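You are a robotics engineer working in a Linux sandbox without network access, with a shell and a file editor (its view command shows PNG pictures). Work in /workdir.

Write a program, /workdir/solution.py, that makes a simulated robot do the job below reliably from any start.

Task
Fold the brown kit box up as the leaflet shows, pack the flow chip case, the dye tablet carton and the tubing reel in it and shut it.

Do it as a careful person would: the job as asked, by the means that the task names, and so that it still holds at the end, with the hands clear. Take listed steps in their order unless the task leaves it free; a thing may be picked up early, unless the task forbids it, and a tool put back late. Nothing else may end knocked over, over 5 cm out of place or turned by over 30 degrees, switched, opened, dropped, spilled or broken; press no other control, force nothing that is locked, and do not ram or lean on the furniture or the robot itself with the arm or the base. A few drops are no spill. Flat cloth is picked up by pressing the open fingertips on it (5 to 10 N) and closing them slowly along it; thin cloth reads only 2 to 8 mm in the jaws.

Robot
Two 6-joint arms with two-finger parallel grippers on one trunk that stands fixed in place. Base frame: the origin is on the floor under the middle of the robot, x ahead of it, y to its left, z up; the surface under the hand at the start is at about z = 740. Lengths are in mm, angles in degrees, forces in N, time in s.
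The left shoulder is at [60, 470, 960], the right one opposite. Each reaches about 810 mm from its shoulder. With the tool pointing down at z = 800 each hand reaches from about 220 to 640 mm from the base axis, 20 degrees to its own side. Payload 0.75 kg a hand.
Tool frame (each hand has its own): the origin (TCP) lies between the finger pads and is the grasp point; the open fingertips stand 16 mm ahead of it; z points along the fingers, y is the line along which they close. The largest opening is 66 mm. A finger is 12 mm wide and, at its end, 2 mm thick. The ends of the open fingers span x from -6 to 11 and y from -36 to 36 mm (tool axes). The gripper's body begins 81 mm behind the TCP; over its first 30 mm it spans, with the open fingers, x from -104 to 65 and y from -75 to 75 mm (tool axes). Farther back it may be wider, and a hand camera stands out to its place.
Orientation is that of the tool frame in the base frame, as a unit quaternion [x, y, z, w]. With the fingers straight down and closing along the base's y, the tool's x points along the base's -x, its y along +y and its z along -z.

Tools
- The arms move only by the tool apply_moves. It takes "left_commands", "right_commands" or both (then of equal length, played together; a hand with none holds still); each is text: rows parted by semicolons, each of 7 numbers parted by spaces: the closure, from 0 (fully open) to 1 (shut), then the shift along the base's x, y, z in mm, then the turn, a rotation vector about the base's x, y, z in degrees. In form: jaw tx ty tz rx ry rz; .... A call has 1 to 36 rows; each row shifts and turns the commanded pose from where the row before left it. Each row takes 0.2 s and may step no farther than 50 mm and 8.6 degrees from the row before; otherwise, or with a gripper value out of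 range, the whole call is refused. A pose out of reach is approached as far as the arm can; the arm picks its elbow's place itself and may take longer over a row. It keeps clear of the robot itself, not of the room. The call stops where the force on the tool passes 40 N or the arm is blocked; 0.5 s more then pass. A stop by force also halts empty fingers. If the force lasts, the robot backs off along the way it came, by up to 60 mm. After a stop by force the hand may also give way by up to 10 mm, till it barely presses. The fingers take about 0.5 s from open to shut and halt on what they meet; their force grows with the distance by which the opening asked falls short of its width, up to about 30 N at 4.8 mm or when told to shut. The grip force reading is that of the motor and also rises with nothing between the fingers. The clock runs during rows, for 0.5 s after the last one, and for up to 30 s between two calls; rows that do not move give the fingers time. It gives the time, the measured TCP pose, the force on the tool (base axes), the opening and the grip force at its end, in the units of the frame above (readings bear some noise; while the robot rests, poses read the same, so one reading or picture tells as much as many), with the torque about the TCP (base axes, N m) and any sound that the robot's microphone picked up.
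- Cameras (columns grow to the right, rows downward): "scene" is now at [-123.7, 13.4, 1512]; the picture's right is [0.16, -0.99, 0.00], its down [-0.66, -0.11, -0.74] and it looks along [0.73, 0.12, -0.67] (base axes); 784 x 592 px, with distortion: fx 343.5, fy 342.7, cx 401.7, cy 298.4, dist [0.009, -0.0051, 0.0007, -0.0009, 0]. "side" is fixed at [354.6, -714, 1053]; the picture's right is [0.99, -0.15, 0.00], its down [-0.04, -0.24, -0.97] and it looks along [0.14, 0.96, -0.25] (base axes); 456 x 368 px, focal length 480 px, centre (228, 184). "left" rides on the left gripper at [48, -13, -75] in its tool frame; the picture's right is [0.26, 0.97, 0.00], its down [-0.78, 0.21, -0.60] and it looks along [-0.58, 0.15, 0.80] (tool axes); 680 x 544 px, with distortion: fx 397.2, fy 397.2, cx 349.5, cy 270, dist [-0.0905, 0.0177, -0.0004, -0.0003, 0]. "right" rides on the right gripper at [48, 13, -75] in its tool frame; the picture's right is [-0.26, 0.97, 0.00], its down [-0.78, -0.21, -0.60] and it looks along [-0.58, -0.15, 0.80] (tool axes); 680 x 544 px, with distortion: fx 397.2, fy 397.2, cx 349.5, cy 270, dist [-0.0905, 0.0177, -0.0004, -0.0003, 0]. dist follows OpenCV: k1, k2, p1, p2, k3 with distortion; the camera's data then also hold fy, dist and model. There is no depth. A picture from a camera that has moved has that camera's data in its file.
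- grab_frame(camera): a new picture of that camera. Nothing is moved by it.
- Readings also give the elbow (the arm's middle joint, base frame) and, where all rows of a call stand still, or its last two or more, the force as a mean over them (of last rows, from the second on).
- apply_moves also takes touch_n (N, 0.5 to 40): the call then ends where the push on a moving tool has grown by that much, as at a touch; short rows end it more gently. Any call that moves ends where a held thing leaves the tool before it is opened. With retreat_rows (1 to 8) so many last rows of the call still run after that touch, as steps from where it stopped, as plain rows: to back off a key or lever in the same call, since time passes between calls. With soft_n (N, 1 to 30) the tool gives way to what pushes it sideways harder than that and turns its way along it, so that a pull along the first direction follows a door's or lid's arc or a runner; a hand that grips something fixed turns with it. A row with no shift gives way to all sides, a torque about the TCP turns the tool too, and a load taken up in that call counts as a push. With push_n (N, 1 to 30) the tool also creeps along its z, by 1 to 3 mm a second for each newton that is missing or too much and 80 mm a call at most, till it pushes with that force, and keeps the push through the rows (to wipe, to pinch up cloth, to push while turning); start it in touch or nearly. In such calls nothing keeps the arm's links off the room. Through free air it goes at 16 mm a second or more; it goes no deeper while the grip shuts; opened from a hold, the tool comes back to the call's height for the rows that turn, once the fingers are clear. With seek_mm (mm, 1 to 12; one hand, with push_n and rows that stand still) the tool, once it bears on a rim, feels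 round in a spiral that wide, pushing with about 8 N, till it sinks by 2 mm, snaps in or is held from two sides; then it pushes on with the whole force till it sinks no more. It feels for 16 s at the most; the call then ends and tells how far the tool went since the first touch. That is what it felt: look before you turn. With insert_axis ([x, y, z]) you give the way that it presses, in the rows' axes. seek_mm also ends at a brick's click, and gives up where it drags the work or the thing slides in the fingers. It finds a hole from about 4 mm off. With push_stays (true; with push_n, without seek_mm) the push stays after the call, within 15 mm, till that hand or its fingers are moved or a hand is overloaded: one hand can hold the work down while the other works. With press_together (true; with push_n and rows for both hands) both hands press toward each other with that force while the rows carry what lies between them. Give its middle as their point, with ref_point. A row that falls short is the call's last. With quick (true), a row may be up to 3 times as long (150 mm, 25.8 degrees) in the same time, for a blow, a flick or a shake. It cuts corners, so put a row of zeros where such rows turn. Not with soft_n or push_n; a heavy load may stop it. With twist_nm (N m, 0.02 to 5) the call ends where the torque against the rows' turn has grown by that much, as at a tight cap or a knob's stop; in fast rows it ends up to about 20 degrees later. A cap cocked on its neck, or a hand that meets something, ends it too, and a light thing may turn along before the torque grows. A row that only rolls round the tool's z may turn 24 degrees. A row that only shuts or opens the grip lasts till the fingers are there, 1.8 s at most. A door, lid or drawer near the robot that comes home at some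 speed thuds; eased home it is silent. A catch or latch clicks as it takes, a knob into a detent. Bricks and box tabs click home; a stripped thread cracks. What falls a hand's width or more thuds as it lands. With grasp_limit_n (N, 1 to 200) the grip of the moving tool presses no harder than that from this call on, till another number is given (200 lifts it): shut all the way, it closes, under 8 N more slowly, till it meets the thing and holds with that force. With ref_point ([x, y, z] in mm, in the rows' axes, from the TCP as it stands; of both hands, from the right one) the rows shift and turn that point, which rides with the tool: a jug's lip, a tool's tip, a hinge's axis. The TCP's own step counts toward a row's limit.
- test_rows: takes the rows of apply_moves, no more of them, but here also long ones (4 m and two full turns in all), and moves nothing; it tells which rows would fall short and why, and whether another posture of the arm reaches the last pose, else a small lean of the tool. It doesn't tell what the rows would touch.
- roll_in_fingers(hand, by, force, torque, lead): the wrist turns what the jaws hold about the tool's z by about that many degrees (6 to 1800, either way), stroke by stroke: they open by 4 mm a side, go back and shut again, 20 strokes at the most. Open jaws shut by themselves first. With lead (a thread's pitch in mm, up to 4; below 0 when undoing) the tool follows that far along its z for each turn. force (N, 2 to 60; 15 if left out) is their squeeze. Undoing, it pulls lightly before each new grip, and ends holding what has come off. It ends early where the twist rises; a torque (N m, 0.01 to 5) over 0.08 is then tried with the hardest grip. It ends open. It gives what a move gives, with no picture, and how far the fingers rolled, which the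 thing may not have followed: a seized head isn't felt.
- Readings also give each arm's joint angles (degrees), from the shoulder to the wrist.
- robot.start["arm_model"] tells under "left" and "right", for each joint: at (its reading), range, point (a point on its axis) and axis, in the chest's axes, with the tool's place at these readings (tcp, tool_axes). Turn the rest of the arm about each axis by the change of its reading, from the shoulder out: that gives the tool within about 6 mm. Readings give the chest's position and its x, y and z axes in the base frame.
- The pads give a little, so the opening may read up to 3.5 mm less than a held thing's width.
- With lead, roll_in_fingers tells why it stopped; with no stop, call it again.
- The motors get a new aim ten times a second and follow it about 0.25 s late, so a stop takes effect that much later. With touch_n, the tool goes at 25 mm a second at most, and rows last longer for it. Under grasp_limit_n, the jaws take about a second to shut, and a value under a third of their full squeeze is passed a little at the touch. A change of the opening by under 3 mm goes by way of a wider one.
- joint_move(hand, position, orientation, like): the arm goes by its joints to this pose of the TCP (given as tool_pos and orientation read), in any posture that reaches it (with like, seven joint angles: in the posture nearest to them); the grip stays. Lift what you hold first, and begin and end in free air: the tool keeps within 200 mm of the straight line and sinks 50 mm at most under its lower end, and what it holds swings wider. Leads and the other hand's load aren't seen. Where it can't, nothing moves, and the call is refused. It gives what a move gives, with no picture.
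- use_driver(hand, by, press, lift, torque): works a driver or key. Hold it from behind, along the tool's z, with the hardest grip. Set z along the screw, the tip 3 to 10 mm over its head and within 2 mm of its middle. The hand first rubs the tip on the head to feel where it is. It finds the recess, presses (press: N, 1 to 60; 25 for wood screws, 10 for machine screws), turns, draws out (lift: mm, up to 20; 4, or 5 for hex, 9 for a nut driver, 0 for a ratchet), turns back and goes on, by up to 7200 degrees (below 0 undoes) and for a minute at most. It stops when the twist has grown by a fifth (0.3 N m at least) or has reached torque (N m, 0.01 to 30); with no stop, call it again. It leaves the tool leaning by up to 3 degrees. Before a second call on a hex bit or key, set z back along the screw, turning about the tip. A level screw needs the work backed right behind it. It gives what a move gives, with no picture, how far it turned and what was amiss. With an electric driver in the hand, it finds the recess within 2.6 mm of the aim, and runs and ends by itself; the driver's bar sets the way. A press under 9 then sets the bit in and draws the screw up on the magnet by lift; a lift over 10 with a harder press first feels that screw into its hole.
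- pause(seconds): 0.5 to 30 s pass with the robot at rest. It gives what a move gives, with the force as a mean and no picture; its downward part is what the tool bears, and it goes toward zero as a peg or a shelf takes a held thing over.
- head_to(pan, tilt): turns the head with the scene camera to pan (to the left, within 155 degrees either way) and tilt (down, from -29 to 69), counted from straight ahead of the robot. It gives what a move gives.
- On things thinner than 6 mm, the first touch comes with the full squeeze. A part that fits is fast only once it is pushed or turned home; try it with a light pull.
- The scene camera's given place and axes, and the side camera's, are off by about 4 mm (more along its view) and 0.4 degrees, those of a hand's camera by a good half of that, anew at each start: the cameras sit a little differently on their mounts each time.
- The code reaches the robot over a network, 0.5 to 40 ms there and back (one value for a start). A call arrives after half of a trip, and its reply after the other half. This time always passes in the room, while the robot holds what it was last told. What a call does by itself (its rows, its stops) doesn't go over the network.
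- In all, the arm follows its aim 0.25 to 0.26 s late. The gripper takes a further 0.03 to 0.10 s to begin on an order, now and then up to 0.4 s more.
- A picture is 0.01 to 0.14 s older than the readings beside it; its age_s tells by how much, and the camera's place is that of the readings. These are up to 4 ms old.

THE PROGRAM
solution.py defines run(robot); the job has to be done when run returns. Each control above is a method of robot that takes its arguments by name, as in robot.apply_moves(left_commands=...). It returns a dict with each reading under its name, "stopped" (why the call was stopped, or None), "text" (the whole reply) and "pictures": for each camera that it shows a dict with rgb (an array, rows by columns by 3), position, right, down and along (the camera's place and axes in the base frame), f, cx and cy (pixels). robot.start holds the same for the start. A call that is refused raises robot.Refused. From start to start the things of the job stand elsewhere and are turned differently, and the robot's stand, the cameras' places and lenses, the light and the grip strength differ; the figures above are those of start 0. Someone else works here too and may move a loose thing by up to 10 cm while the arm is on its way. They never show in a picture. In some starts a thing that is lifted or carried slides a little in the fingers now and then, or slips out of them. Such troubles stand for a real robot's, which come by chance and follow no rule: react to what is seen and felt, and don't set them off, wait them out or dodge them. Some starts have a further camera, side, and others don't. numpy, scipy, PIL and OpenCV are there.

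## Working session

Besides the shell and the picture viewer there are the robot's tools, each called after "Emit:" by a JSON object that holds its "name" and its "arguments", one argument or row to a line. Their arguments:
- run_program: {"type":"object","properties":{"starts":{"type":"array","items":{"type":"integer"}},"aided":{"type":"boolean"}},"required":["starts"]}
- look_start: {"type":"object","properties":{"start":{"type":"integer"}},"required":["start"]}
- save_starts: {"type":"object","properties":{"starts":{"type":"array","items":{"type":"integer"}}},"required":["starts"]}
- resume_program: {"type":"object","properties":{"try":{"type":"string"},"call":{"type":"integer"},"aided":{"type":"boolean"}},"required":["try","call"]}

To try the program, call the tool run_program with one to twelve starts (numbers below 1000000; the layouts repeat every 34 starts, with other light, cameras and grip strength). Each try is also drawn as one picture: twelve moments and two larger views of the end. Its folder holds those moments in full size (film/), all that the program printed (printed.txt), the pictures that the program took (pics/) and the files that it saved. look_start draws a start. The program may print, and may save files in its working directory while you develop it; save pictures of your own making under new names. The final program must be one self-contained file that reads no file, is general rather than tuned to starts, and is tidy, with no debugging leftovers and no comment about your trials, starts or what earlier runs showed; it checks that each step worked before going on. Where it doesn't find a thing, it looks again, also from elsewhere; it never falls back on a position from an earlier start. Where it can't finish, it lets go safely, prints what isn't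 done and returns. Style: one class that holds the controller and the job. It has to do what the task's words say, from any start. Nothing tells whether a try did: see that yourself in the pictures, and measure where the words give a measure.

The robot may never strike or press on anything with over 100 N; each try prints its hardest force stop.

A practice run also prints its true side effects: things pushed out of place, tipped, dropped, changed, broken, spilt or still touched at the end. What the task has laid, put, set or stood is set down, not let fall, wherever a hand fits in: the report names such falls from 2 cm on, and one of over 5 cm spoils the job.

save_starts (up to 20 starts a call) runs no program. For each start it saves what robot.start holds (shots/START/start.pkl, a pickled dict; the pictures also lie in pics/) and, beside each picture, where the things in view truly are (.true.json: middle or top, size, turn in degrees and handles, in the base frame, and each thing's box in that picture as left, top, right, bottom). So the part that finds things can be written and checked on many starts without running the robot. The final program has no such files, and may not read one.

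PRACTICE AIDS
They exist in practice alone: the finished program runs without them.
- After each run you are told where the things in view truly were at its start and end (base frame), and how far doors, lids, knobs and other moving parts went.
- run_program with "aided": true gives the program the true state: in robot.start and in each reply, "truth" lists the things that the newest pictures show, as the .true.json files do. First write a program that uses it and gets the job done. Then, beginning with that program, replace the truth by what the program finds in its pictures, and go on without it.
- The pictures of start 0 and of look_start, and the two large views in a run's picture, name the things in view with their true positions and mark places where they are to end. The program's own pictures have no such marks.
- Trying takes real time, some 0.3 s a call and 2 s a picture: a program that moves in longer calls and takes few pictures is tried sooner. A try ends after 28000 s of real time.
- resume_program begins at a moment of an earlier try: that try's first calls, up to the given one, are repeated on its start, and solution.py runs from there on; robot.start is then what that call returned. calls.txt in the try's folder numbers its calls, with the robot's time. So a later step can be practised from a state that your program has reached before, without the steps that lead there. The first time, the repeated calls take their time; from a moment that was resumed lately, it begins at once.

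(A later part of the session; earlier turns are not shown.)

```bash
cd /workdir && cat dev/vis.py
```

```text
    # ------------------------------------------------------------------ cameras

    def look(self, name):
        """A new picture, with its camera's calibrated pose as T."""
        cam = dict(self.call("grab_frame", camera=name)["pictures"][name], name=name)
        U, _, V = np.linalg.svd(np.column_stack([cam["right"], cam["down"], cam["along"]]))
        cam["given"] = pose(U @ V, cam["position"])
        cam.setdefault("fy", cam["f"])
        cam["dist"] = np.asarray(cam.get("dist", np.zeros(5)), float)
        if name in HANDS:
            cam["angles"] = self.read_angles(name)
            cam["given"] = inverse(self.read_pose(name)) @ cam["given"]
        cam["T"] = self.camera_pose(cam, self.offset, self.stand, self.mount)
        return self.prepare(cam)

    def prepare(self, cam):
        """Add the mask of what is not the black robot, the colours with the table's as 1, and their warmth."""
        smooth = cv2.GaussianBlur(cam["rgb"].astype(np.float32), (0, 0), 0.8) + 1
        light = smooth.max(-1)
        if cam["name"] not in self.grey:
            seen = self.sample(smooth, project(cam, TOP_VIEW[40:140, 60:-60])).reshape(-1, 3)
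            seen = seen[seen.max(1) > 0.6 * np.percentile(seen[seen.any(1)], 90)]
            seen = seen[np.argsort(seen[:, 0] / seen[:, 2])]
            self.grey[cam["name"]] = np.median(seen[:len(seen) // 3], 0)
        cam["colour"] = smooth / self.grey[cam["name"]]
        red, _, blue = cam["colour"].transpose(2, 0, 1)
        cam["warmth"], cam["brown"] = red - blue, (red - blue) / (red + blue)
        bright = (light > 0.55 * self.grey[cam["name"]].max()).astype(np.uint8)
        bright = cv2.morphologyEx(bright, cv2.MORPH_CLOSE, np.ones((9, 9)))
        cam["free"] = cv2.erode(bright, np.ones((7, 7)), borderValue=0)
        return cam

    @staticmethod
    def camera_pose(cam, offset, stand, mount):
        name = cam["name"]
        carrier = stand[name] @ arm_frames(name, cam["angles"] + offset[name])[-1] if name in HANDS else np.eye(4)
        return nudged(carrier @ cam["given"], mount.get(name, np.zeros(6)))

    @staticmethod
    def sample(image, pixels):
        pixels = pixels.astype(np.float32)
        return cv2.remap(image, pixels[..., 0], pixels[..., 1], cv2.INTER_LINEAR, borderValue=0)

    def find_blank(self, cam):
        """Look for the flat blank all over the table."""
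        pixels = project(cam, TOP_VIEW)
        likeness = np.where(self.sample(cam["brown"], pixels) > 0.17, 1, -1) * self.sample(cam["free"], pixels)
        self.box, cover = best_place(likeness, OUTLINE, range(0, 360, 2))
        return cover > 0.4

    def find_room(self, cam):
        """Find the table's outline and the leaflet that stands on it."""
        pixels = project(cam, TOP_VIEW)
        brown, light, free = (self.sample(image, pixels) for image in (cam["brown"], cam["colour"][..., 1], cam["free"]))
        blank = within(footprint(self.box), TOP_VIEW.reshape(-1, 3)).reshape(brown.shape)
        bare = (np.abs(cv2.blur(brown, (3, 3))) < 0.025) & (np.abs(light - 1) < 0.25)
        parts = cv2.connectedComponents(cv2.morphologyEx(np.uint8(bare), cv2.MORPH_OPEN, np.ones((7, 7))))[1]
        top = np.isin(parts, parts[(blank > -60) & (parts > 0)])
        hull = cv2.convexHull(np.argwhere(top))[:, 0]
        self.table = TOP_VIEW[hull[:, 0], hull[:, 1]]
        paper = cv2.fillConvexPoly(np.zeros(top.shape), hull[:, ::-1], 1) * (brown > 0.03) * (blank < -10)
        foot = np.array([(0, -0.5), (0, 0.5), (8 * CELL, 0.5), (8 * CELL, -0.5)]) * [1, LEAFLET_WIDTH]
        T, cover = best_place(paper * np.roll(bare, 8, 0) - bare, foot, range(-50, 51, 2))
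        board = shell((0, -LEAFLET_WIDTH / 2 - 15, 0), (1, LEAFLET_WIDTH / 2 + 15, LEAFLET_HEIGHT), 20)
        board = board[board[:, 0] == 0]
        self.leaflet = carry(T, board + LEAFLET_LEAN * board[:, 2:] * EX) if cover > 0.12 else NOWHERE
        return T, cover

    def find_thing(self, cam, name):
        """The frame of a thing's middle, from the outline that its colour and its white label fill; None if it is not seen."""
        hue, saturation, value = cv2.split(cv2.cvtColor(cam["colour"], cv2.COLOR_RGB2HSV))
        size, corners = SIZES[name], corners_of(name)
        disc, z = size[0] == size[1], self.box[2, 3] + size[2] / 2
        coloured = (np.abs(wrap(hue - HUES[name])) < (8 if disc else 16)) & (saturation > (0.42 if disc else 0.25)) & (value > 0.25)
        _, _, stats, middles = cv2.connectedComponentsWithStats(cv2.morphologyEx(np.uint8(coloured), cv2.MORPH_CLOSE, np.ones((3, 3))))
        best = (0.5, None)
        for k in np.argsort(-stats[1:, 4])[:4] + 1:
            x, y, _ = place = on_level(cam, middles[k], z + 5)[0]
            scale = cam["f"] / np.linalg.norm(place - cam["T"][:3, 3])
            if stats[k, 4] < 120 * scale ** 2 or within(self.table, [place])[0] < -120:
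                continue
            low = np.maximum(middles[k] - 90 * scale, 0).astype(int)
            crop = np.s_[low[1]:int(middles[k, 1] + 90 * scale), low[0]:int(middles[k, 0] + 90 * scale)]
            pale = cam["colour"][crop].min(-1)
            neutral = np.abs(cam["brown"][crop]) < 0.08
            white = neutral & (pale > 1.07 * np.percentile(np.append(pale[neutral & (pale > 0.6)], 1), 45))
            likeness = np.float32(coloured[crop] | white & (not disc))
            likeness = cv2.morphologyEx(likeness, cv2.MORPH_CLOSE, np.ones([2 * int(3 * scale) + 5] * 2))
            likeness = (1.5 * likeness - 0.5 + coloured[crop]) * np.maximum(cam["free"][crop], likeness)

            def cover(at):
                pixels = project(cam, carry(flat(at[0], at[1], z, at[2]), corners[1::2] if disc else corners)) - low
                hull = cv2.convexHull(np.int32(16 * pixels))
                stencil = cv2.fillConvexPoly(np.zeros(likeness.shape, np.uint8), hull, 255, cv2.LINE_AA, 4)
                return (stencil * likeness).sum() / cv2.contourArea(hull)

            starts = itertools.product(x + np.arange(-24, 25, 8), y + np.arange(-24, 25, 8), [0] if disc else range(0, 180, 15))
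            (x, y, yaw), score = climb(cover, max(starts, key=cover), np.diag([4, 4, 8 * (not disc)]), 5)
            best = max(best, (score, flat(x, y, z, yaw)), key=lambda found: found[0])
        self.score = best[0]
        return best[1]

    def outline_matches(self, cam, box, reach):
        """Points of the flat blank's outline, the card edges found near them and the normals, in pixels."""
        points, outward = [], []
        for a, b in zip(OUTLINE, np.roll(OUTLINE, -1, 0)):
            d = unit(b - a)
            for t in np.arange(3, np.linalg.norm(b - a) - 2.9, 4):
                points.append([*(a + d * t), CARD])
                outward.append([d[1], -d[0], 0])
        points, outward = np.array(points), np.array(outward)
        at = project(cam, carry(box, points))
        tangent = project(cam, carry(box, points + np.cross(EZ, outward))) - at
        normal = tangent[:, ::-1] * [-1, 1] / (np.linalg.norm(tangent, axis=1, keepdims=True) + 1e-9)
        shifts = np.arange(-reach - 2, reach + 2.01, 0.5)
        line = at[:, None] + shifts[:, None] * normal[:, None]
        warmth, free = self.sample(cam["warmth"], line), self.sample(cam["free"], line)
        drop = (warmth[:, :-4] - warmth[:, 4:]) * free[:, 2:-2]
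        k = drop[:, 1:-1].argmax(1) + 1
        a, b, c = (drop[np.arange(len(k)), k + i] for i in (-1, 0, 1))
        shift = shifts[k + 2] + 0.25 * (a - c) / np.minimum(a - 2 * b + c, -1e-6)
        good = (b > 0.075) & (a <= b) & (c <= b) & (a > 0) & (c > 0)
        return points[good], (at + shift[:, None] * normal)[good], normal[good]

    def fit_camera(self, cam, reaches):
        """Move the camera till the blank's outline fits; gives the matches that then agree."""
        for reach in reaches:
            points, found, normal = self.outline_matches(cam, self.box, reach)
            if len(points) < 40:
                return None

            def misses(x):
                return ((project({**cam, "T": nudged(cam["T"], x)}, carry(self.box, points)) - found) * normal).sum(1)

            x = least_squares(lambda x: np.append(misses(x), x * 0.15), np.zeros(6), loss="cauchy",
                              f_scale=reach / 6, max_nfev=20).x
            agree = np.abs(misses(x)) < 0.6
            cam = {**cam, "T": nudged(cam["T"], x)}
        return (points[agree], found[agree], normal[agree]) if agree.mean() > 0.75 and agree.sum() > 70 else None

    def adjust(self, views, errors, box):
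        """Fit the arms' and cameras' errors and the blank's place, counted from box, to the views of the blank."""

        def split(x):
            stand = {h: pose(from_rotvec([*e[3:], 0]), SHOULDER[h] + e[:3]) @ pose(p=-SHOULDER[h])
                     for h, e in zip(HANDS, x[12:22].reshape(2, 5))}
            return (dict(zip(HANDS, x[:12].reshape(2, 6))), stand,
                    dict(zip(HANDS + ("scene",), x[22:40].reshape(3, 6))), nudged(box, [*x[40:43], 0, 0, x[43]]))

        def misses(x):
            offset, stand, mount, blank = split(x)
            parts = [x / ERROR_SPREAD]
            for cam, (points, found, normal) in views:
                T = self.camera_pose(cam, offset, stand, mount)
                parts.append(((project({**cam, "T": T}, carry(blank, points)) - found) * normal).sum(1) / 1.5)
            return np.concatenate(parts)

        fit = least_squares(misses, errors, method="lm", max_nfev=6 * len(errors))
        self.offset, self.stand, self.mount, self.box = split(fit.x)
        for hand in HANDS:
            T = self.tip(hand, self.posture[hand] - self.trim[hand])
            self.aim[hand] = Way(T[:3, 3], T[:3, :3])
        self.residual = 1.5 * np.sqrt(np.mean(fit.fun[len(errors):] ** 2))
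        return fit.x

    def viewpoint(self, hand, target, R, distance):
        """The waypoint from which the hand's camera has the target just beyond the fingertips."""
        eye, gaze = R @ ([48, -13 * SIDE[hand], -75] - TIP), R @ unit([-0.42, 0.11 * SIDE[hand], 0.9])
        return Way(target - distance * gaze - eye, R)

    def next_viewpoint(self, hand, taken, rng):
        """A viewpoint over the blank, within easy reach, that is most unlike the postures taken."""
        best, score = None, -1
        for _ in range(120):
            R = from_rotvec([*rng.uniform(-32, 32, 2), 0]) @ turn(EZ, rng.uniform(-180, 180)) @ DOWN
            target = carry(self.box, [0, rng.uniform(-40, 130), 0])
            view = self.viewpoint(hand, target, R, rng.uniform(230, 320))
            p, q = view.p, self.solve(hand, view)
            body = p - 120 * R[:, 2]
            if (q is None or q[2] < 30 or q[4] < 25 or p[2] < TABLE_Z + 70 or unit(target - p)[2] > -0.72
                    or not 270 < body[0] < self.box[0, 3] + 70 or p[0] < 250 or SIDE[hand] * body[1] < -120):
                continue
            novelty = min([np.linalg.norm((q - t) * [1, 1.5, 1.5, 1, 1, 0.5]) for t in taken] + [-abs(q[5]) + 400])
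            if novelty > score and self.plan({hand: [view]}, 45):
                best, score = view, novelty
        return best

    def calibrate(self, scene):
        """Look at the flat blank from several postures to learn where the fingers truly are.

        False if too little of it was seen, or if it has been moved meanwhile."""
        views = [(scene, self.fit_camera(scene, (8, 4, 2)))]
        if views[0][1] is None:
            return False
        rng, errors, box = np.random.default_rng(0), 0 * ERROR_SPREAD, self.box
        for hand in HANDS:
            taken = []
            while len(taken) < 12 and sum(cam["name"] == hand for cam, _ in views) < 7:
                self.reach(hand, [self.next_viewpoint(hand, taken, rng)], 50)
                taken.append(self.posture[hand])
                cam = self.look(hand)
                matches = self.fit_camera(cam, (45, 30, 15, 8, 4, 3))
                if matches:
                    views.append((cam, matches))
                    errors = self.adjust(views, errors, box)
            self.move({hand: [self.park_pose(hand)]}, 45)
            before = self.box
            seen = self.track([self.look("scene")]) and sum(cam["name"] == hand for cam, _ in views) > 3
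            if not seen or np.abs(difference(before, self.box) * [1, 1, 0, 0, 0, 3]).max() > 3:
                return False
            self.box = before
        return True

    def card_view(self, cam, margin):
        """The part of a picture round the box, with maps of card (1) against table (-1) and of the edges on the card."""
        points = self.card_points({})[1][::4]
        pixels = project(cam, carry(self.box, np.vstack([points + margin * way for way in (EX, -EX, EY, -EY, EZ)])))
        low, high = np.clip([pixels.min(0), pixels.max(0)], [[0], [9]], [[500], [999]]).astype(int)
        crop = np.s_[low[1]:high[1], low[0]:high[0]]
        brown = cam["brown"][crop]
        near = cv2.dilate(np.uint8(brown > 0.15), np.ones((7, 7)))
        known = (cam["free"][crop] | near) & cv2.erode(np.uint8(brown > -0.12), np.ones((9, 9)))
        for way in [self.aim[hand] for hand in HANDS if hand != cam["name"]]:
            for part in [shell(*corners, 999) @ way.R.T + way.p for corners in HAND] + [finger_corners(way, (0, 60, FINGER))]:
                cv2.fillConvexPoly(known, cv2.convexHull(np.int32(project(cam, part) - low)), 0)
        dy, dx = np.gradient(np.log(cam["colour"][crop][..., 2]))
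        edges = cv2.GaussianBlur(np.dstack([dy * dy, -2 * dx * dy, dx * dx]) / (dx * dx + dy * dy + 0.0016)[..., None], (0, 0), 1)
        weight = np.float32(known) * (4 if cam["name"] == "scene" else 1)
        return dict(cam, cx=cam["cx"] - low[0], cy=cam["cy"] - low[1], weight=weight,
                    card=np.clip((brown - 0.11) / 0.08, -1, 1) * weight,
                    edges=5 * (edges - np.float32([0.25, 0, 0.25])) * (near * weight)[..., None])

    def agreement(self, views, box, angles):
        """How much card the box covers in these views, how well its visible cut edges lie on edges, and its area."""
        frames = box @ np.array([panel_frame(name, angles) for name in PANELS])
        slabs = SLABS @ frames.transpose(0, 2, 1)
        ends = CUT_EDGES[:, 1:].reshape(-1, 2, 4) @ frames[CUT_EDGES[:, 0].astype(int)].transpose(0, 2, 1)
        unfolded = np.linalg.inv(frames)[:, :3] + np.outer([MAP_ORIGIN, MAP_ORIGIN, -CARD / 2], [0, 0, 0, 1])
        middles, total = unfolded @ ends[:, 0].T, np.zeros(3)
        for cam in views:
            stencil = np.zeros(cam["card"].shape, np.uint8)
            for corners in np.int32(16 * project(cam, slabs[..., :3])):
                cv2.fillConvexPoly(stencil, cv2.convexHull(corners), 1, shift=4)
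            eye = unfolded @ cam["T"][:, 3]
            share = eye[:, 2:] / (eye[:, 2:] - middles[:, 2] + 1e-9)
            panel, edge = np.nonzero((share > 0) & (share < 0.994))
            crossing = eye[panel] + share[panel, edge, None] * (middles[panel, :, edge] - eye[panel])
            u, v, _ = np.clip(crossing, 0, 511).astype(int).T
            pixels = project(cam, np.delete(ends, edge[PANEL_MAPS[panel, v, u] > 0], 0)[..., :3])
            x, y = (pixels[:, 1] - pixels[:, 0]).T
            along = np.column_stack([x * x, x * y, y * y]) / (np.hypot(x, y)[:, None] + 1e-9)
            card, area = (cv2.countNonZero(stencil) * cv2.mean(cam[layer], stencil)[0] for layer in ("card", "weight"))
            total += card, np.sum(along * self.sample(cam["edges"], pixels[None, :, 0])), area
        return total

    def track(self, pictures, *names):
        """Fit the box's place and the angles of its creases to pictures; the named creases may stand at any angle.

        False if the box is not to be made out in them."""
        locked = FRONT_DONE if self.angles["front"] > 80 else ()
        bent = [name for name in PANELS if (self.angles[name] > 20 or name == "lid") and name not in (*names, *locked)]
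        free = [*names] + bent * (len(pictures) == len(CAMERAS))
        expected = np.array([*self.box[:2, 3], heading(self.box)] + [self.angles[name] for name in free])
        moves = np.diag([4.0, 4.0, 2.0] + [6.0] * len(free))
        trades = [moves[k] * a - moves[k + 1] * b for k in range(3, 2 + len(names)) for a, b in ((1, 1.25), (0.5, 2))]

        def state(x):
            return flat(x[0], x[1], self.box[2, 3], x[2]), {**self.angles, **dict(zip(free, x[3:]))}

        def score(x):
            named, others = np.split(((x - expected)[3:] / 4) ** 2, [len(names)])
            doubt = 35 * np.log1p(named).sum() + 15 * others.sum() + 50 * np.sum((x[3:] - np.clip(x[3:], -2, 110)) ** 2)
            return self.agreement(views, *state(x))[:2].sum() - doubt

        views = [self.card_view(pictures[0], 130)]
        x = climb(score, expected, 4 * moves[:3], 3)[0]
        places = [x] + [expected] * int(np.abs(x - expected).max() > 4)
        views = [self.card_view(cam, 20 + 45 * bool(names) + np.abs(x - expected)[:3] @ [1, 1, 4]) for cam in pictures]
        scan = itertools.product(range(0, 111, 10 if names[1:] else 4), repeat=len(names[:2]))
        x = max(places + [np.r_[x[:3], angles, x[3 + len(angles):]] for angles in scan for x in places], key=score)
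        if names[2:]:
            x = max([x] + [np.r_[x[:5], angle, x[6:]] for angle in range(0, 111, 10)], key=score)
        found = state(climb(score, x, np.vstack([moves, *trades]), 4)[0])
        card, _, area = self.agreement(views, *found)
        self.score = card / max(area, 1)
        if card > 0.6 * area:
            self.box, self.angles = found
            self.angles.update(FRONT_DONE if self.angles["front"] > 80 else {})
        return card > 0.6 * area
```

```bash
cd /workdir && cat dev/plan.py
```

```text
    # ------------------------------------------------------------------ choosing poses

    def card_points(self, folds):
        """Points, in the box's axes, on the edges of the panels that have these new angles, and on those of all others."""
        if folds is None:
            return NOWHERE, NOWHERE
        return folded_rims(tuple(self.angles.items()), tuple((name, round(a)) for name, a in folds.items()))

    def room_points(self):
        return np.vstack([PLATE, self.leaflet] + [carry(T, shell(-SIZES[name] / 2, SIZES[name] / 2, 12))
                                                  for name, T in self.things.items() if name not in self.packed])

    def cost(self, hand, path, room, other, limit=np.inf):
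        """How near a path comes to the arm's limits, the room, the card and the other hand: 0 is easy, 1 is barely to be done."""
        worst, q = 0.0, None
        for local in path[::-1] if len(path) < 5 else path[::-2] + path[:1]:
            way, = placed(self.box, [local])
            q, after = self.solve(hand, way), q
            if q is None or q[4] < 0 or after is not None and len(path) > 4 and np.abs(q - after).max() > 90:
                return np.inf
            touched, others = self.card_points(way.folds)
            worst = max(worst, short([*(JOINT_RANGE[1] - q), *(q - JOINT_RANGE[0]), q[4] - 12], 18)
                        + short((HAND_SHELL @ way.R[2]).min() + way.p[2] - TABLE_Z - 5, 25)
                        + short(clearance(way, room), (12, 30)) + short(np.subtract(clearance(way, other), 12), 35)
                        + short(np.add(clearance(local, others), (2, 0)), (6, 20))
                        + short(np.add(clearance(local, touched), (7, 0)), (5, 15)))
            if worst > limit:
                break
        return worst

    def choose(self, hands, make, ranges, other=NOWHERE, tries=160, avoid=NOWHERE):
        """The best plan that make gives for values in these ranges (low, liked, high)."""
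        low, liked, high = np.array(ranges, float).T
        room, best = np.vstack([self.room_points(), avoid]), Plan(np.inf)
        for k in range(tries):
            hand, flip = hands[k // 2 % len(hands)], (-1) ** k
            x = liked if k < 2 * len(hands) else self.rng.uniform(low, high)
            if k > tries / 2 and best.hand:
                hand, (flip, *x) = best.hand, best.values
                x = np.clip(self.rng.normal(x, (high - low) * (1.1 - k / tries) / 3), low, high)
            path = make(flip, *x)
            cost = 0.2 * np.sum(((x - liked) / (high - low)) ** 2)
            cost += self.cost(hand, path, room, other, best.cost - cost)
            if cost < best.cost:
                best = Plan(cost, hand, path, (flip, *x))
            if best.cost < 0.03 + 0.15 * k / tries:
                break
        return best

    def pressing(self, panel, us, vs, force, against=np.zeros(3), opening=0.0):
        """A task: press the fingertips on a panel, within these ranges on the blank, till it lies on the table."""
        lifted = [self.angles["back"], self.angles["lid"] + 6] if panel == "lid" else [0, 0]
        stages = [{"tipped": 0, "back": a, "lid": b} for a, b in steps(lifted, [0, 0], 12) if b > 8]

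        def make(flip, u, v, lean_x, lean_y=0, twist=0):
            way = Way(np.array([u, v, CARD]), leaning(flip, lean_x, lean_y, twist), opening)
            way = raised(way, CARD - lowest(way))
            down = [way._replace(p=carry(panel_frame(panel, folds), way.p), folds=folds) for folds in stages]
            return [raised((down + [way])[0], 8), *down, way, way._replace(force=-force * EZ),
                    way._replace(force=against - force * EZ)]
        return make, [us, vs, *LEANS[:1 if opening else 3]]

    def pinching(self, name, radius, angle, along, aside=0.0):
        """A task: take a wall between the fingers, down to this distance from its crease."""
        H = self.hinge(name)

        def make(flip, place, lean):
            way = jaws(H, radius * spoke(angle) + place * EY + aside * spoke(angle + 90), angle, lean, flip, 0.0,
                       folds=FRONT_DONE if name == "front" else {name: angle})
            return [drawn(way, (66 - radius) / spoke(lean)[0], 34), drawn(way, 0, 34), way, way]
        return make, [along, (-48, 0, 48)]

    def front_grip(self):
        return self.pinching("front", 12, 90, (-40, 0, 40), 3.4)

    def front_press(self):
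        """A task: press both fingertips on top of the front wall, from the front, where the lid does not come."""
        H = self.hinge("top", {"front": 90})

        def make(flip, along, tilt):
            R = facing(-spoke(-tilt), flip * EY)
            point = [CARD / 2, along, 2.5] + TIP_WIDTH / 2 * spoke(90 - tilt)
            way = Way(carry(H, point), H[:3, :3] @ R, 50.0, folds=FRONT_DONE)
            return [raised(drawn(way, 22, 50), 3), raised(way, 3), way, way._replace(force=-12 * EZ)]
        return make, [(-20, 0, 20), (30, 45, 55)]

    def team(self, hands, work, hold):
        """The best plan for one of these hands to do the first task while the other hand does the second."""
        best, apart = Plan(np.inf), {}
        middle = carry(self.box, hold[0](1, *np.array(hold[1])[:, 1])[-1].p)
        for attempt, hand in itertools.product(range(4), hands):
            if best.cost < 0.15 * attempt:
                break
            if attempt % 2 == 0:
                apart[hand] = shell(*middle + np.outer([-1, 1], [60, 20, 60]) + [0, -SIDE[hand] * (130 - 25 * attempt), 120], 30)
            first = self.choose([hand], *work, apart[hand])
            if first.hand is None:
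                continue
            path = first.path
            moved = np.vstack([self.card_points(way.folds)[0] for way in path[::-2]])
            swept = np.vstack([hand_points(way) for way in path[::-2] + [raised(path[0], 40)]])
            second = self.choose([OTHER[hand]], *hold, carry(self.box, swept), 60 * len(hold[1]), carry(self.box, moved[moved[:, 2] > 10]))
            if second.hand:
                apart[hand] = carry(self.box, hand_points(second.path[-1]))
                cost = self.cost(hand, path, self.room_points(), NOWHERE) + second.cost
                best = min(best, first._replace(cost=cost, hold=second.path), key=lambda plan: plan.cost)
        return best

    def glide(self, hand, a, b):
        """Waypoints from a to b with all joints turning evenly."""
        ends = [self.solve(hand, way) for way in (a, b)]
        if ends[0] is None or ends[1] is None:
            return None
        count = max(np.abs(ends[1] - ends[0]) @ [1, 1, 1, 0.7, 0.7, 0.7] / 9, 1)
        frames = [(t, self.tip(hand, ends[0] + t * (ends[1] - ends[0]))) for t in steps(0, 1, 1 / count)[1:]]
        return [Way(T[:3, 3], T[:3, :3], a.opening + t * (b.opening - a.opening)) for t, T in frames]

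    def backed(self, hand, way, up, back):
        """The waypoint raised and drawn back along the fingers, or less of it if the arm does not reach that."""
        toward = unit((SHOULDER[hand] - way.p) * [1, 1, 0])
        for inward in (0, 0.2, 0.5, 1):
            moved = Way(way.p + up * (EZ + inward * toward) - back * way.R[:, 2], way.R, way.opening)
            if self.solve(hand, moved) is not None:
                return moved
        return Way(*way[:3])

    def travel(self, hand, goal, near=1.0, load=0.0):
        """Go through free air to a waypoint, over whatever is in the way. A load in the fingers is this long."""
        goal, start = Way(*goal[:3]), Way(*self.aim[hand][:3])
        other, best, self.trim[hand] = hand_points(self.aim[OTHER[hand]]), (np.inf, None), np.zeros(6)
        around = np.vstack([self.room_points(), carry(self.box, self.card_points({})[1])])
        for height, back, aside in itertools.product((0, 45, 90, 140, 220, 290), (0, 50), (False, True)):
            stops = [self.backed(hand, w, max(TABLE_Z + height - w.p[2] + back * w.R[2, 2], 0), back) for w in (start, goal)]
            stops[1:1] = [self.park_pose(hand)._replace(opening=goal.opening)] * aside
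            legs = [self.glide(hand, a, b) for a, b in zip(stops, stops[1:])]
            if None in legs or best[0] < height / 3000 + aside / 5:
                continue
            out, home = (self.backed(hand, w, 0, back) for w in (start, goal))
            path = [out, stops[0], *sum(legs, []), home, goal]
            path = [a for a, b in zip(path, path[1:]) if np.abs(a.p - b.p).max() + 50 * np.abs(a.R - b.R).max() > 1] + [goal]
            cost = 0.0
            for way in self.rows({hand: path}, 25)[hand]:
                free = np.clip(min(np.linalg.norm(way.p - w.p) for w in (start, goal)) / 80, 0.05, 1)
                under = around[np.linalg.norm((around - way.p)[:, :2], axis=1) < 0.6 * load, 2]
                cost = max(cost, short(np.add(clearance(way, around), 25 * (1 - free)), 25)
                           + short(np.subtract(clearance(way, other), 10), 25)
                           + short(hand_points(way)[:, 2].min() - TABLE_Z + 20 * (1 - free), 20)
                           + short(way.p[2] - under.max(initial=0) - 4, 12))
            cost += height / 3000 + back / 2000 + aside / 5
            if cost < best[0] and self.plan({hand: path}, 40):
                best = cost, path
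        if best[0] > 2.5:
            raise RuntimeError(f"no free way for the {hand} hand")
        self.note("travel", hand, best[0]) if best[0] > .6 else 0
        self.reach(hand, best[1], near)

    def park(self, *hands):
        for hand in hands:
            if np.linalg.norm(self.aim[hand].p - self.park_pose(hand).p) > 5:
                self.travel(hand, self.park_pose(hand), 50)
                self.anchor(hand)

    @contextlib.contextmanager
    def holding(self, hands, work, hold, tipped=False):
        """Take hold of the box and keep it while one of these hands works; gives that hand, its path and its values."""
        held = {"tipped": 1, "back": -2.0, "lid": (self.angles["lid"] + self.angles["back"]) / 2} if tipped else {}
        plan = self.arrange(lambda: self.team(hands, work, hold), held)
        holder = OTHER[plan.hand]
        self.travel(holder, placed(self.box, plan.hold)[0], 4)
        self.confirm_box(plan.hand)
        hold = placed(self.box, plan.hold)
        self.move({holder: hold[1:]}, 6)
        self.angles.update(held)
        self.track([self.look("scene"), self.look(plan.hand)], *["lid"] * tipped)
        yield plan.hand, placed(self.box, plan.path), plan.values
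        self.move({holder: [way for way in hold[::-1] if not way.force.any()]}, 6)

    def confirm_box(self, *hands):
        """Make sure, just before touching it, that the box is still where it was."""
        before = self.box
        if not self.track([self.look(camera) for camera in ("scene", *hands)]) or np.abs(difference(before, self.box)).max() > 7:
            self.box = before
            raise RuntimeError("the box has been moved")

    def arrange(self, planner, folds=()):
        """What the planner gives for the box with these angles. If it lacks room, the box is first slid to where there is."""
        box, angles, room = self.box, self.angles, KDTree(self.room_points())

        @functools.cache
        def option(x, y, yaw):
            place = flat(*box[:3, 3] + (x, y, 0), heading(box) + yaw)
            if (x or y or yaw) and (room.query(carry(place, self.card_points({})[1]))[0].min() < 16
                                    or within(self.table, carry(place, [(0, -76, 0), (0, 200, 0)])).min() < 75):
                return Plan(np.inf), place
            self.box, self.angles = place, {**angles, **dict(folds)}
            plan = planner()
            self.box, self.angles = box, angles
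            return plan, place

        plan, sizes = option(0, 0, 0)[0], np.array([28, 35, 12])
        if plan.cost > EASY:
            shift, _ = climb(lambda x: -max(option(*x)[0].cost, 0.4) - 0.3 * np.linalg.norm(x / sizes), np.zeros(3), np.diag(sizes), 1)
            self.note('shift', plan.cost, shift, option(*shift)[0].cost)
            if shift.any():
                self.slide_box(option(*shift)[1])
                box, angles = self.box, self.angles
                option.cache_clear()
                plan = option(0, 0, 0)[0]
        self.note('plan', plan.hand, plan.cost, np.round(plan.values) if plan.hand else '')
        if plan.cost > HARDEST:
            raise RuntimeError("the hands have no room")
        return plan
```

```bash
cd /workdir && cat dev/job.py
```

```text
    # ------------------------------------------------------------------ ways to fold

    def hinge(self, name, folds=()):
        return hinge_frame(name, {**self.angles, **dict(folds)})

    def sweeping(self, name, length, angles, depths, preload=0.0, fork=False, **folds):
        """Makes the paths on which the face of one finger takes a panel by its edge and leads it round its crease."""
        def make(flip, along, tilt, lean, opening=OPENING):
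            H, path, face = self.hinge(name), [], 90 - tilt
            for a, depth in np.broadcast(angles, depths):
                out, on = spoke(a), spoke(a + 90)
                point = length * out - CARD / 2 * on + along * EY - depth * spoke(max(a, face))
                force = -preload * out * np.clip((70 - a - tilt) / 20, 0, 1)
                if fork:
                    face, gap = max(face, a), spoke(max(face - a, 0))
                    opening = min((depth * gap[2] + CARD) / gap[0], OPENING)
                else:
                    force = force + min(a / 12, 1) * CREASE / (length - depth * (a > face)) * on
                path.append(jaws(H, point, face, lean, flip, opening, -1, force, {**folds, name: a}))
            return [shifted(path[0], 10 * H[:3, 0])] + path
        return make

    def roles(self):
        """The hands on the side of the front wall and on that of the lid."""
        return HANDS if self.box[1, 1] < 0 else HANDS[::-1]

    def wait(self, seconds):
        self.reply = self.call("pause", seconds=seconds)

    def let_go(self, hand, opening, back=35):
        way = Way(self.aim[hand].p, self.aim[hand].R, opening)
        self.move({hand: [way, way._replace(p=way.p - back * way.R[:, 2])]}, 8)

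    def ease_back(self, hand, path, name, angle):
        """Follow a panel back as far as it springs: let go at once, it would swing too far and lose its set."""
        self.move({hand: slack([way for way in path[:0:-1] if way.folds[name] >= angle])}, 7)
        self.angles[name] = SET * path[-1].folds[name]

    def scoop(self, hand, path):
        """Feel for the table beside an edge and slide a finger along it to the edge; gives the path set to that height."""
        beside = path[0]
        self.travel(hand, raised(beside, 8), 3)
        self.move({hand: [raised(beside, self.box[2, 3] - 2.5 - lowest(beside))] * 2}, 3)
        rise = self.tip(hand)[2, 3] - 0.3 - beside.p[2]
        path = [way._replace(p=way.p + rise * EZ) for way in path]
        self.move({hand: slack(path[:2])}, 3)
        return path

    def pry(self, hand, values, name, length, push):
        """Lift the edge of a flat panel a little, by friction, so that a gap stays under it. False if it slips off."""
        path = self.scoop(hand, placed(self.box, self.sweeping(name, length, steps(0, 20, 5), -0.7, push)(*values)))
        more = 0.0
        for way in path[1:]:
            inward = -(self.box @ self.hinge(name))[:3, :3] @ spoke(way.folds[name])
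            self.move({hand: [way._replace(force=way.force + more * inward)]}, 3)
            if self.miss(hand) @ inward > 10:
                self.note('slipped', way.folds[name])
                self.move({hand: [raised(self.aim[hand], 10)]}, 8)
                return False
            more = np.clip(more + 0.7 * (push + inward @ self.reply[hand + "_force"]), 0, 3)
        self.wait(3)
        self.move({hand: path[:1:-1] + [raised(path[2], 0), raised(path[0], path[2].p[2] - path[0].p[2])]}, 3)
        return True

    def lift(self, hand, values, name, length, peak):
        """Raise a panel that lies flat: pry it up, then take it from beneath."""
        if self.angles[name] < 5:
            any(self.pry(hand, values, name, length, push) for push in (8, 9, 10))
            self.angles[name] = 6.0
        self.say('pried', hand)
        angles = steps(min(self.angles[name], 6), peak, 5)
        height = length * spoke(angles[0])[2]
        depths = np.clip(np.maximum(height - 0.7, (angles - 45) / 2), 0, max(height, 13))
        path = self.scoop(hand, placed(self.box, self.sweeping(name, length, angles, depths, 700 / length)(*values)))
        self.move({hand: path[1:]}, 5)
        return path

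    def cock_lid(self, peak):
        """Bend the lid up, so that a press on it tips the rest of the blank off the table."""
        work = (self.sweeping("lid", 187.1, steps(0, peak, 16), -0.7, flap=0),
                [(-48, 0, 48), (10, 20, 30), (-35, 0, 35), (36, 45, 66)])
        hold = self.pressing("back", (-65, 0, 65), (90, 100, 110), 24, 4 * EY)
        with self.holding(self.roles()[1:], work, hold) as (hand, _, values):
            path = self.lift(hand, values, "lid", 187.1, peak)
            self.wait(5)
            self.say('peak', hand)
            self.ease_back(hand, path, "lid", 0.4 * peak)
            self.move({hand: [shifted(self.aim[hand], 20 * self.box[:3, 1])]}, 8)

    def start_side(self, name):
        """Tip the blank by its lid, take the side between the fingers and close them: that bends it up."""
        work = (self.sweeping(name, 51.2, steps(0, 90, 7), 19, 2, True),
                [(-52, -25 * PANELS[name].outward[0], 52), (15, 35, 45), (-50, 0, 50)])
        hold = self.pressing("lid", (-35, 0, 35), (175, 195, 240), 26, opening=OPENING)
        with self.holding(self.roles()[:1], work, hold, tipped=True) as (hand, path, _):
            self.travel(hand, raised(path[0], 8), 3)
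            self.move({hand: path}, 3)
            self.say('forked', hand)
            self.ease_back(hand, path, name, 30)
            self.let_go(hand, 45)

    def overfold(self, name, length, peak, hold, **folds):
        """Lead a raised panel far beyond upright and keep it there a while, so that it springs back to upright."""
        work = (self.sweeping(name, length, steps(self.angles[name] - 4, peak, 8), 14, 3, **folds),
                [(-25, 0, 25), (0, 12, 30), (-40, 0, 40), (34, 40, 50)])
        with self.holding(HANDS, work, hold, tipped=PANELS[name].parent == "lid") as (hand, path, _):
            self.travel(hand, raised(path[0], 20), 3)
            self.follow(hand, path, 6)
            self.wait(9)
            self.say('peak', hand, hand)
            self.ease_back(hand, path, name, peak / 2)
            self.let_go(hand, path[0].opening + 8)

    def fold_side(self, name, peak):
        hold = self.pressing("base", (-55, 0, 55), (-30, 0, 30), 24, 3 * self.hinge(name)[:3, 0])
        self.overfold(name, 51.2, peak, hold, **{ear + name[-1]: 0 for ear in ("fear", "bear")})

    def fold_on_lid(self, name, peak):
        self.overfold(name, 43.6, peak, self.pressing("lid", (-40, 0, 40), (150, 195, 240), 20, 2 * self.hinge(name, {"back": 0, "lid": 0})[:3, 0]))

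    def fold_ear(self, name, peak):
        """Push an ear round with the shut fingers."""
        side = PANELS[name].parent
        locked = name.startswith("bear")
        H = self.hinge(name, {side: 89 if locked else 85})
        up, first = np.sign(H[2, 1]), self.angles[name] - 12

        def make(flip, radius, lean_x, lean_y, twist):
            R = leaning(flip, lean_x, lean_y, twist)
            corners = finger_corners(Way(np.zeros(3), H[:3, :3].T @ R, 0), (0, 16))
            path = []
            for a in steps(first, peak, 14):
                on = spoke(a + 90)
                point = radius * spoke(a) + up * 9 * EY - (CARD / 2 + (corners @ on).max()) * on
                path.append(Way(carry(H, point), R, 0.0, H[:3, :3] @ on * 1.2 * (a > first + 15), {name: max(a, first + 12)}))
            return path

        work = make, [(36, 42, 46), (-35, 0, 35), (-35, 0, 35), (-90, 0, 90)]
        hold = self.front_grip() if locked else self.pinching(side, 22, 85, (-50, 0, 50))
        with self.holding(HANDS, work, hold) as (hand, path, _):
            self.travel(hand, raised(path[0], 25), 3)
            self.follow(hand, path, 8)
            self.wait(6)
            self.say('peak', hand)
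            back = slack([way for way in path[::-1] if way.folds[name] > 0.45 * peak])
            self.move({hand: back + [raised(back[-1], 30)]}, 10)
            self.angles[name] = SET * peak

    def raise_front(self):
        """Lift the front wall by the inner wall's edge and lead it up against the ears."""
        work = (self.sweeping("front", 106.4, steps(0, 96, 24), (-0.7, 5, 5, 10, 13), inner=0),
                [(-18, 0, 18), (10, 20, 30), (-35, 0, 35), (36, 42, 50)])
        hold = self.pressing("base", (-45, 0, 45), (0, 30, 62), 24, -4 * EY)
        with self.holding(self.roles()[:1], work, hold) as (hand, _, values):
            path = self.lift(hand, values, "front", 106.4, 96)
            self.say('up', hand)
            self.ease_back(hand, path, "front", 45)
            self.let_go(hand, path[0].opening + 8)

    def roll_over(self):
        """Push the inner wall over the ears and wipe it down with one finger, then squeeze it and rock its tabs home."""
        G, clicks = self.hinge("top", {"front": 90}), self.clicks
        front, rolled = self.angles["front"] - 12, min(self.angles["top"] + self.angles["inner"], 80)
        # While the inner wall presses the ears down, the front wall stands off them, or it would jam the sides.
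        stages = [(np.interp(b, (57, 70, 100, 122), (90, 82, 83, 90)), b, np.interp(b, (112, 122, 149), (15, 20, 40)))
                  for b in (*steps(rolled, 100, 13), 112, 122, 131, 141, 149)]
        stages[:1] = [(a, rolled, 18) for a in steps(front, stages[0][0], 12)]

        def roll(flip, along, tilt, lean):
            path = []
            for a, b, radius in stages:
                top = min(0.7 * b, 80)
                folds = {"fear+": 90, "fear-": 90, "front": a, "top": top, "inner": b - top}
                T = inverse(G) @ panel_frame("inner", folds)
                point = carry(T, [along, PANELS["inner"].crease[1] - radius, 0]) - TIP_THICKNESS * EZ * (b < 80)
                point[2] = min(point[2], carry(T, [along, -183, 0])[2] - TIP_THICKNESS) if b < 80 else point[2]
                force = T[:3, 2] * CREASE / radius * min(b / 50, 1) if b < 90 else -EX * CREASE / radius
                path.append(jaws(G, point, -tilt * min((149 - b) / 40, 1), lean, flip, 30, 1, force, folds))
            return path + [jaws(G, [up - 5, point[1], 3.4] - 33 * spoke(face), face, lean, flip, 0.0, folds=FRONT_DONE)
                           for face, up in ((0, 0), (-13, 3), (16, -4))]

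        work, hold = (roll, [(-30, 0, 30), (14, 20, 30), (-30, 0, 30)]), self.pressing("base", (-45, 0, 45), (10, 40, 62), 20)
        with self.holding(self.roles()[:1], work, hold) as (hand, (*path, upright, out, inward), _):
            self.travel(hand, raised(path[0], 30), 3)
            self.follow(hand, path[:-5], 5, 1.0)
            self.say('100', hand, hand)
            self.follow(hand, path[-5:], 4, 1.0)
            self.move({hand: [between(path[-1], upright, t)._replace(opening=0) for t in (0, 0.3, 0.6, 1, 1, 1, 1)]}, grasp_limit_n=10)
            self.say('squeezed', hand, hand)
            for _ in range(4):
                self.move({hand: [out, out]}, 4, grasp_limit_n=200)
                self.say('out', hand, hand)
                self.move({hand: [inward, inward]}, 4)
                self.say('in', hand, hand)
                if self.clicks > clicks + 1:
                    break
            self.move({hand: [upright]}, 4)
            self.let_go(hand, 60, 50)
            self.angles.update(FRONT_DONE if self.clicks > clicks else {"front": 55, "top": 50, "inner": 50})

    def swinging(self, rest, *poses):
        """A task: lift the lid on the back of the shut fingers, slide them in to its crease and push the back wall upright,
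        the lid resting at this angle. Then span the crease and lead the back wall and the lid through these angles."""
        H, back, lid, stages = self.hinge("back"), self.angles["back"], self.angles["lid"], []
        length, low = 143 if self.angles["flap"] > 30 else 187, steps(lid, 74 - back, 9) if back + lid < 66 else []
        keys = ([(back, a, np.interp(back + a, (10, 45, 75), (25, 50, 84)), 0) for a in low]
                + [(a, max(74 - a, rest), length - np.interp(a, (0, 50, 90), (32, 20, 8)), 0) for a in steps(back, 91, 10)]
                + [(*angles, length - 50, OPENING) for angles in poses])
        for back, lid, depth, opening in keys:
            folds, slope = {"back": back, "lid": lid, **{n: self.angles[n] for n in ("flap", "wing+", "wing-")}}, back + lid
            end = carry(inverse(H) @ panel_frame("lid", folds), [0, PANELS["lid"].crease[1] + length, 0])
            face, depth = np.interp(slope, (14, 40, 129, 157), (40, 34, 34, 45)), min(depth, end[2] - 8) if slope < 60 else depth
            lever = length - depth + (0 if opening else 51 * spoke(lid)[0])
            stages.append((end - depth * spoke(max(slope, face + 22)) - TIP_THICKNESS * spoke(face + 90), face, opening,
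                           150 / lever * spoke(np.interp(slope, (0, 138, 149), (90, 228, 270))), folds))

        def make(flip, along, lean):
            path = [jaws(H, point + along * EY, face, lean, flip, opening, 1, force, folds)
                    for point, face, opening, force, folds in stages]
            return [shifted(path[0], 40 * H[:3, 0])] + path
        return make, [(-25, 0, 25), (-25, 0, 25)]

    def raise_back(self):
        hold = self.pressing("base", (-45, 0, 45), (-40, -20, 20), 22, 3 * EY)
        with self.holding(self.roles()[1:], self.swinging(22), hold) as (hand, path, _):
            self.travel(hand, path[0], 3)
            self.move({hand: path[:-9]}, 8)
            self.say('deep', hand)
            self.move({hand: path[-9:-2]}, 6)
            self.follow(hand, path[-2:] + path[-1:], 6)
            self.wait(8)
            self.say('peak', hand)
            self.ease_back(hand, path[-7:], "back", 38)
            self.let_go(hand, 0, 70)
            self.angles["lid"] = 26.0

    def shut(self):
        """One hand spans the lid's crease and lowers the lid, while the other steadies the box and then tucks the flap in."""
        front, hand = self.roles()
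        lid, flap, poses = self.angles["lid"], self.angles["flap"], [(91, 47), (90, 59), (89, 67), (89, 79), (89, 85)]
        with self.holding([hand], self.swinging(lid, *poses[:2]), self.front_press()) as (_, path, values):
            ajar, entered, down = placed(self.box, self.swinging(lid, *poses)[0](*values))[-3:]
            self.travel(hand, path[0], 3)
            self.move({hand: path[:-3]}, 6)
            self.follow(hand, path[-3:-2], 6)
            self.say('backup', hand)
            self.follow(hand, path[-3:], 5)
            self.wait(5)
            self.say('upright', hand)
        R, along = self.aim[front].R, carry(inverse(self.box), self.aim[front].p)[0]

        def tuck(back, lid, angle):
            T = self.box @ panel_frame("flap", {"back": back, "lid": lid, "flap": angle})
            corner = R[:, 0] * np.sign(R[2, 0]) * TIP_WIDTH / 2
            return Way(carry(T, [along, 297, 0]) - corner, R, 50.0, T[:3, 2] * max(angle - flap, 0) / 8)

        bend = [tuck(*poses[2], a) for a in steps(flap - 10, 102, 12)]
        self.move({front: [drawn(self.aim[front], 25, 50), drawn(bend[0], 40, 50)]})
        self.follow(hand, [ajar, ajar], 5)
        self.say('ajar', hand)
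        self.reach(front, bend[:1])
        self.move({front: bend}, 4)
        self.say('bent', front)
        self.move({front: [raised(tuck(*poses[3], 100), 4)._replace(force=bend[-1].force)], hand: [entered]}, 4)
        self.say('entered', front)
        self.move({front: [drawn(self.aim[front], 25, 50)], hand: [down]}, 4)
        self.say('down', front)
        press = Way(carry(self.box, [along, -45, 57]), R, 50.0)
        self.move({front: [raised(self.aim[front], 30), raised(press, 35), press, press._replace(force=-8 * EZ)]}, 8)
        self.say('pressed', front)
        self.let_go(hand, OPENING, 50)
        self.wait(15)
        self.move({front: [press, raised(press, 25)]}, 3)
        self.angles.update(back=90, lid=90, flap=88)

    def lead_panel(self, name, radius, ranges, *poses):
        """Take a panel of the lid between the fingers and lead it through these sets of the creases' angles."""
        names = sorted({name, *poses[0]})
        keys = [[self.angles[n] for n in names]] + [[pose.get(n, self.angles[n]) for n in names] for pose in poses]
        legs = [[dict(zip(names, folds)) for folds in steps(a, b, 10)] for a, b in zip(keys, keys[1:])]
        stages = [(self.hinge(name, folds), folds) for leg in legs for folds in leg]

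        def make(flip, along, lean):
            path = [jaws(H, radius * spoke(folds[name]) + along * EY, folds[name], lean, flip, 0.0, folds=folds) for H, folds in stages]
            return [drawn(path[0], 0, 50)] + path

        with self.holding(self.roles()[1:], (make, ranges), self.front_grip()) as (hand, path, _):
            self.travel(hand, drawn(path[0], 40, 50), 3)
            self.move({hand: path[:2] + path[1:2]}, 10)
            self.move({hand: path[1:-len(legs[-1])]}, 8)
            self.wait(3)
            self.say('peak', hand)
            self.move({hand: path[-len(legs[-1]):]}, 8)
            self.let_go(hand, 50, 40)
            self.angles.update(poses[-1])
```

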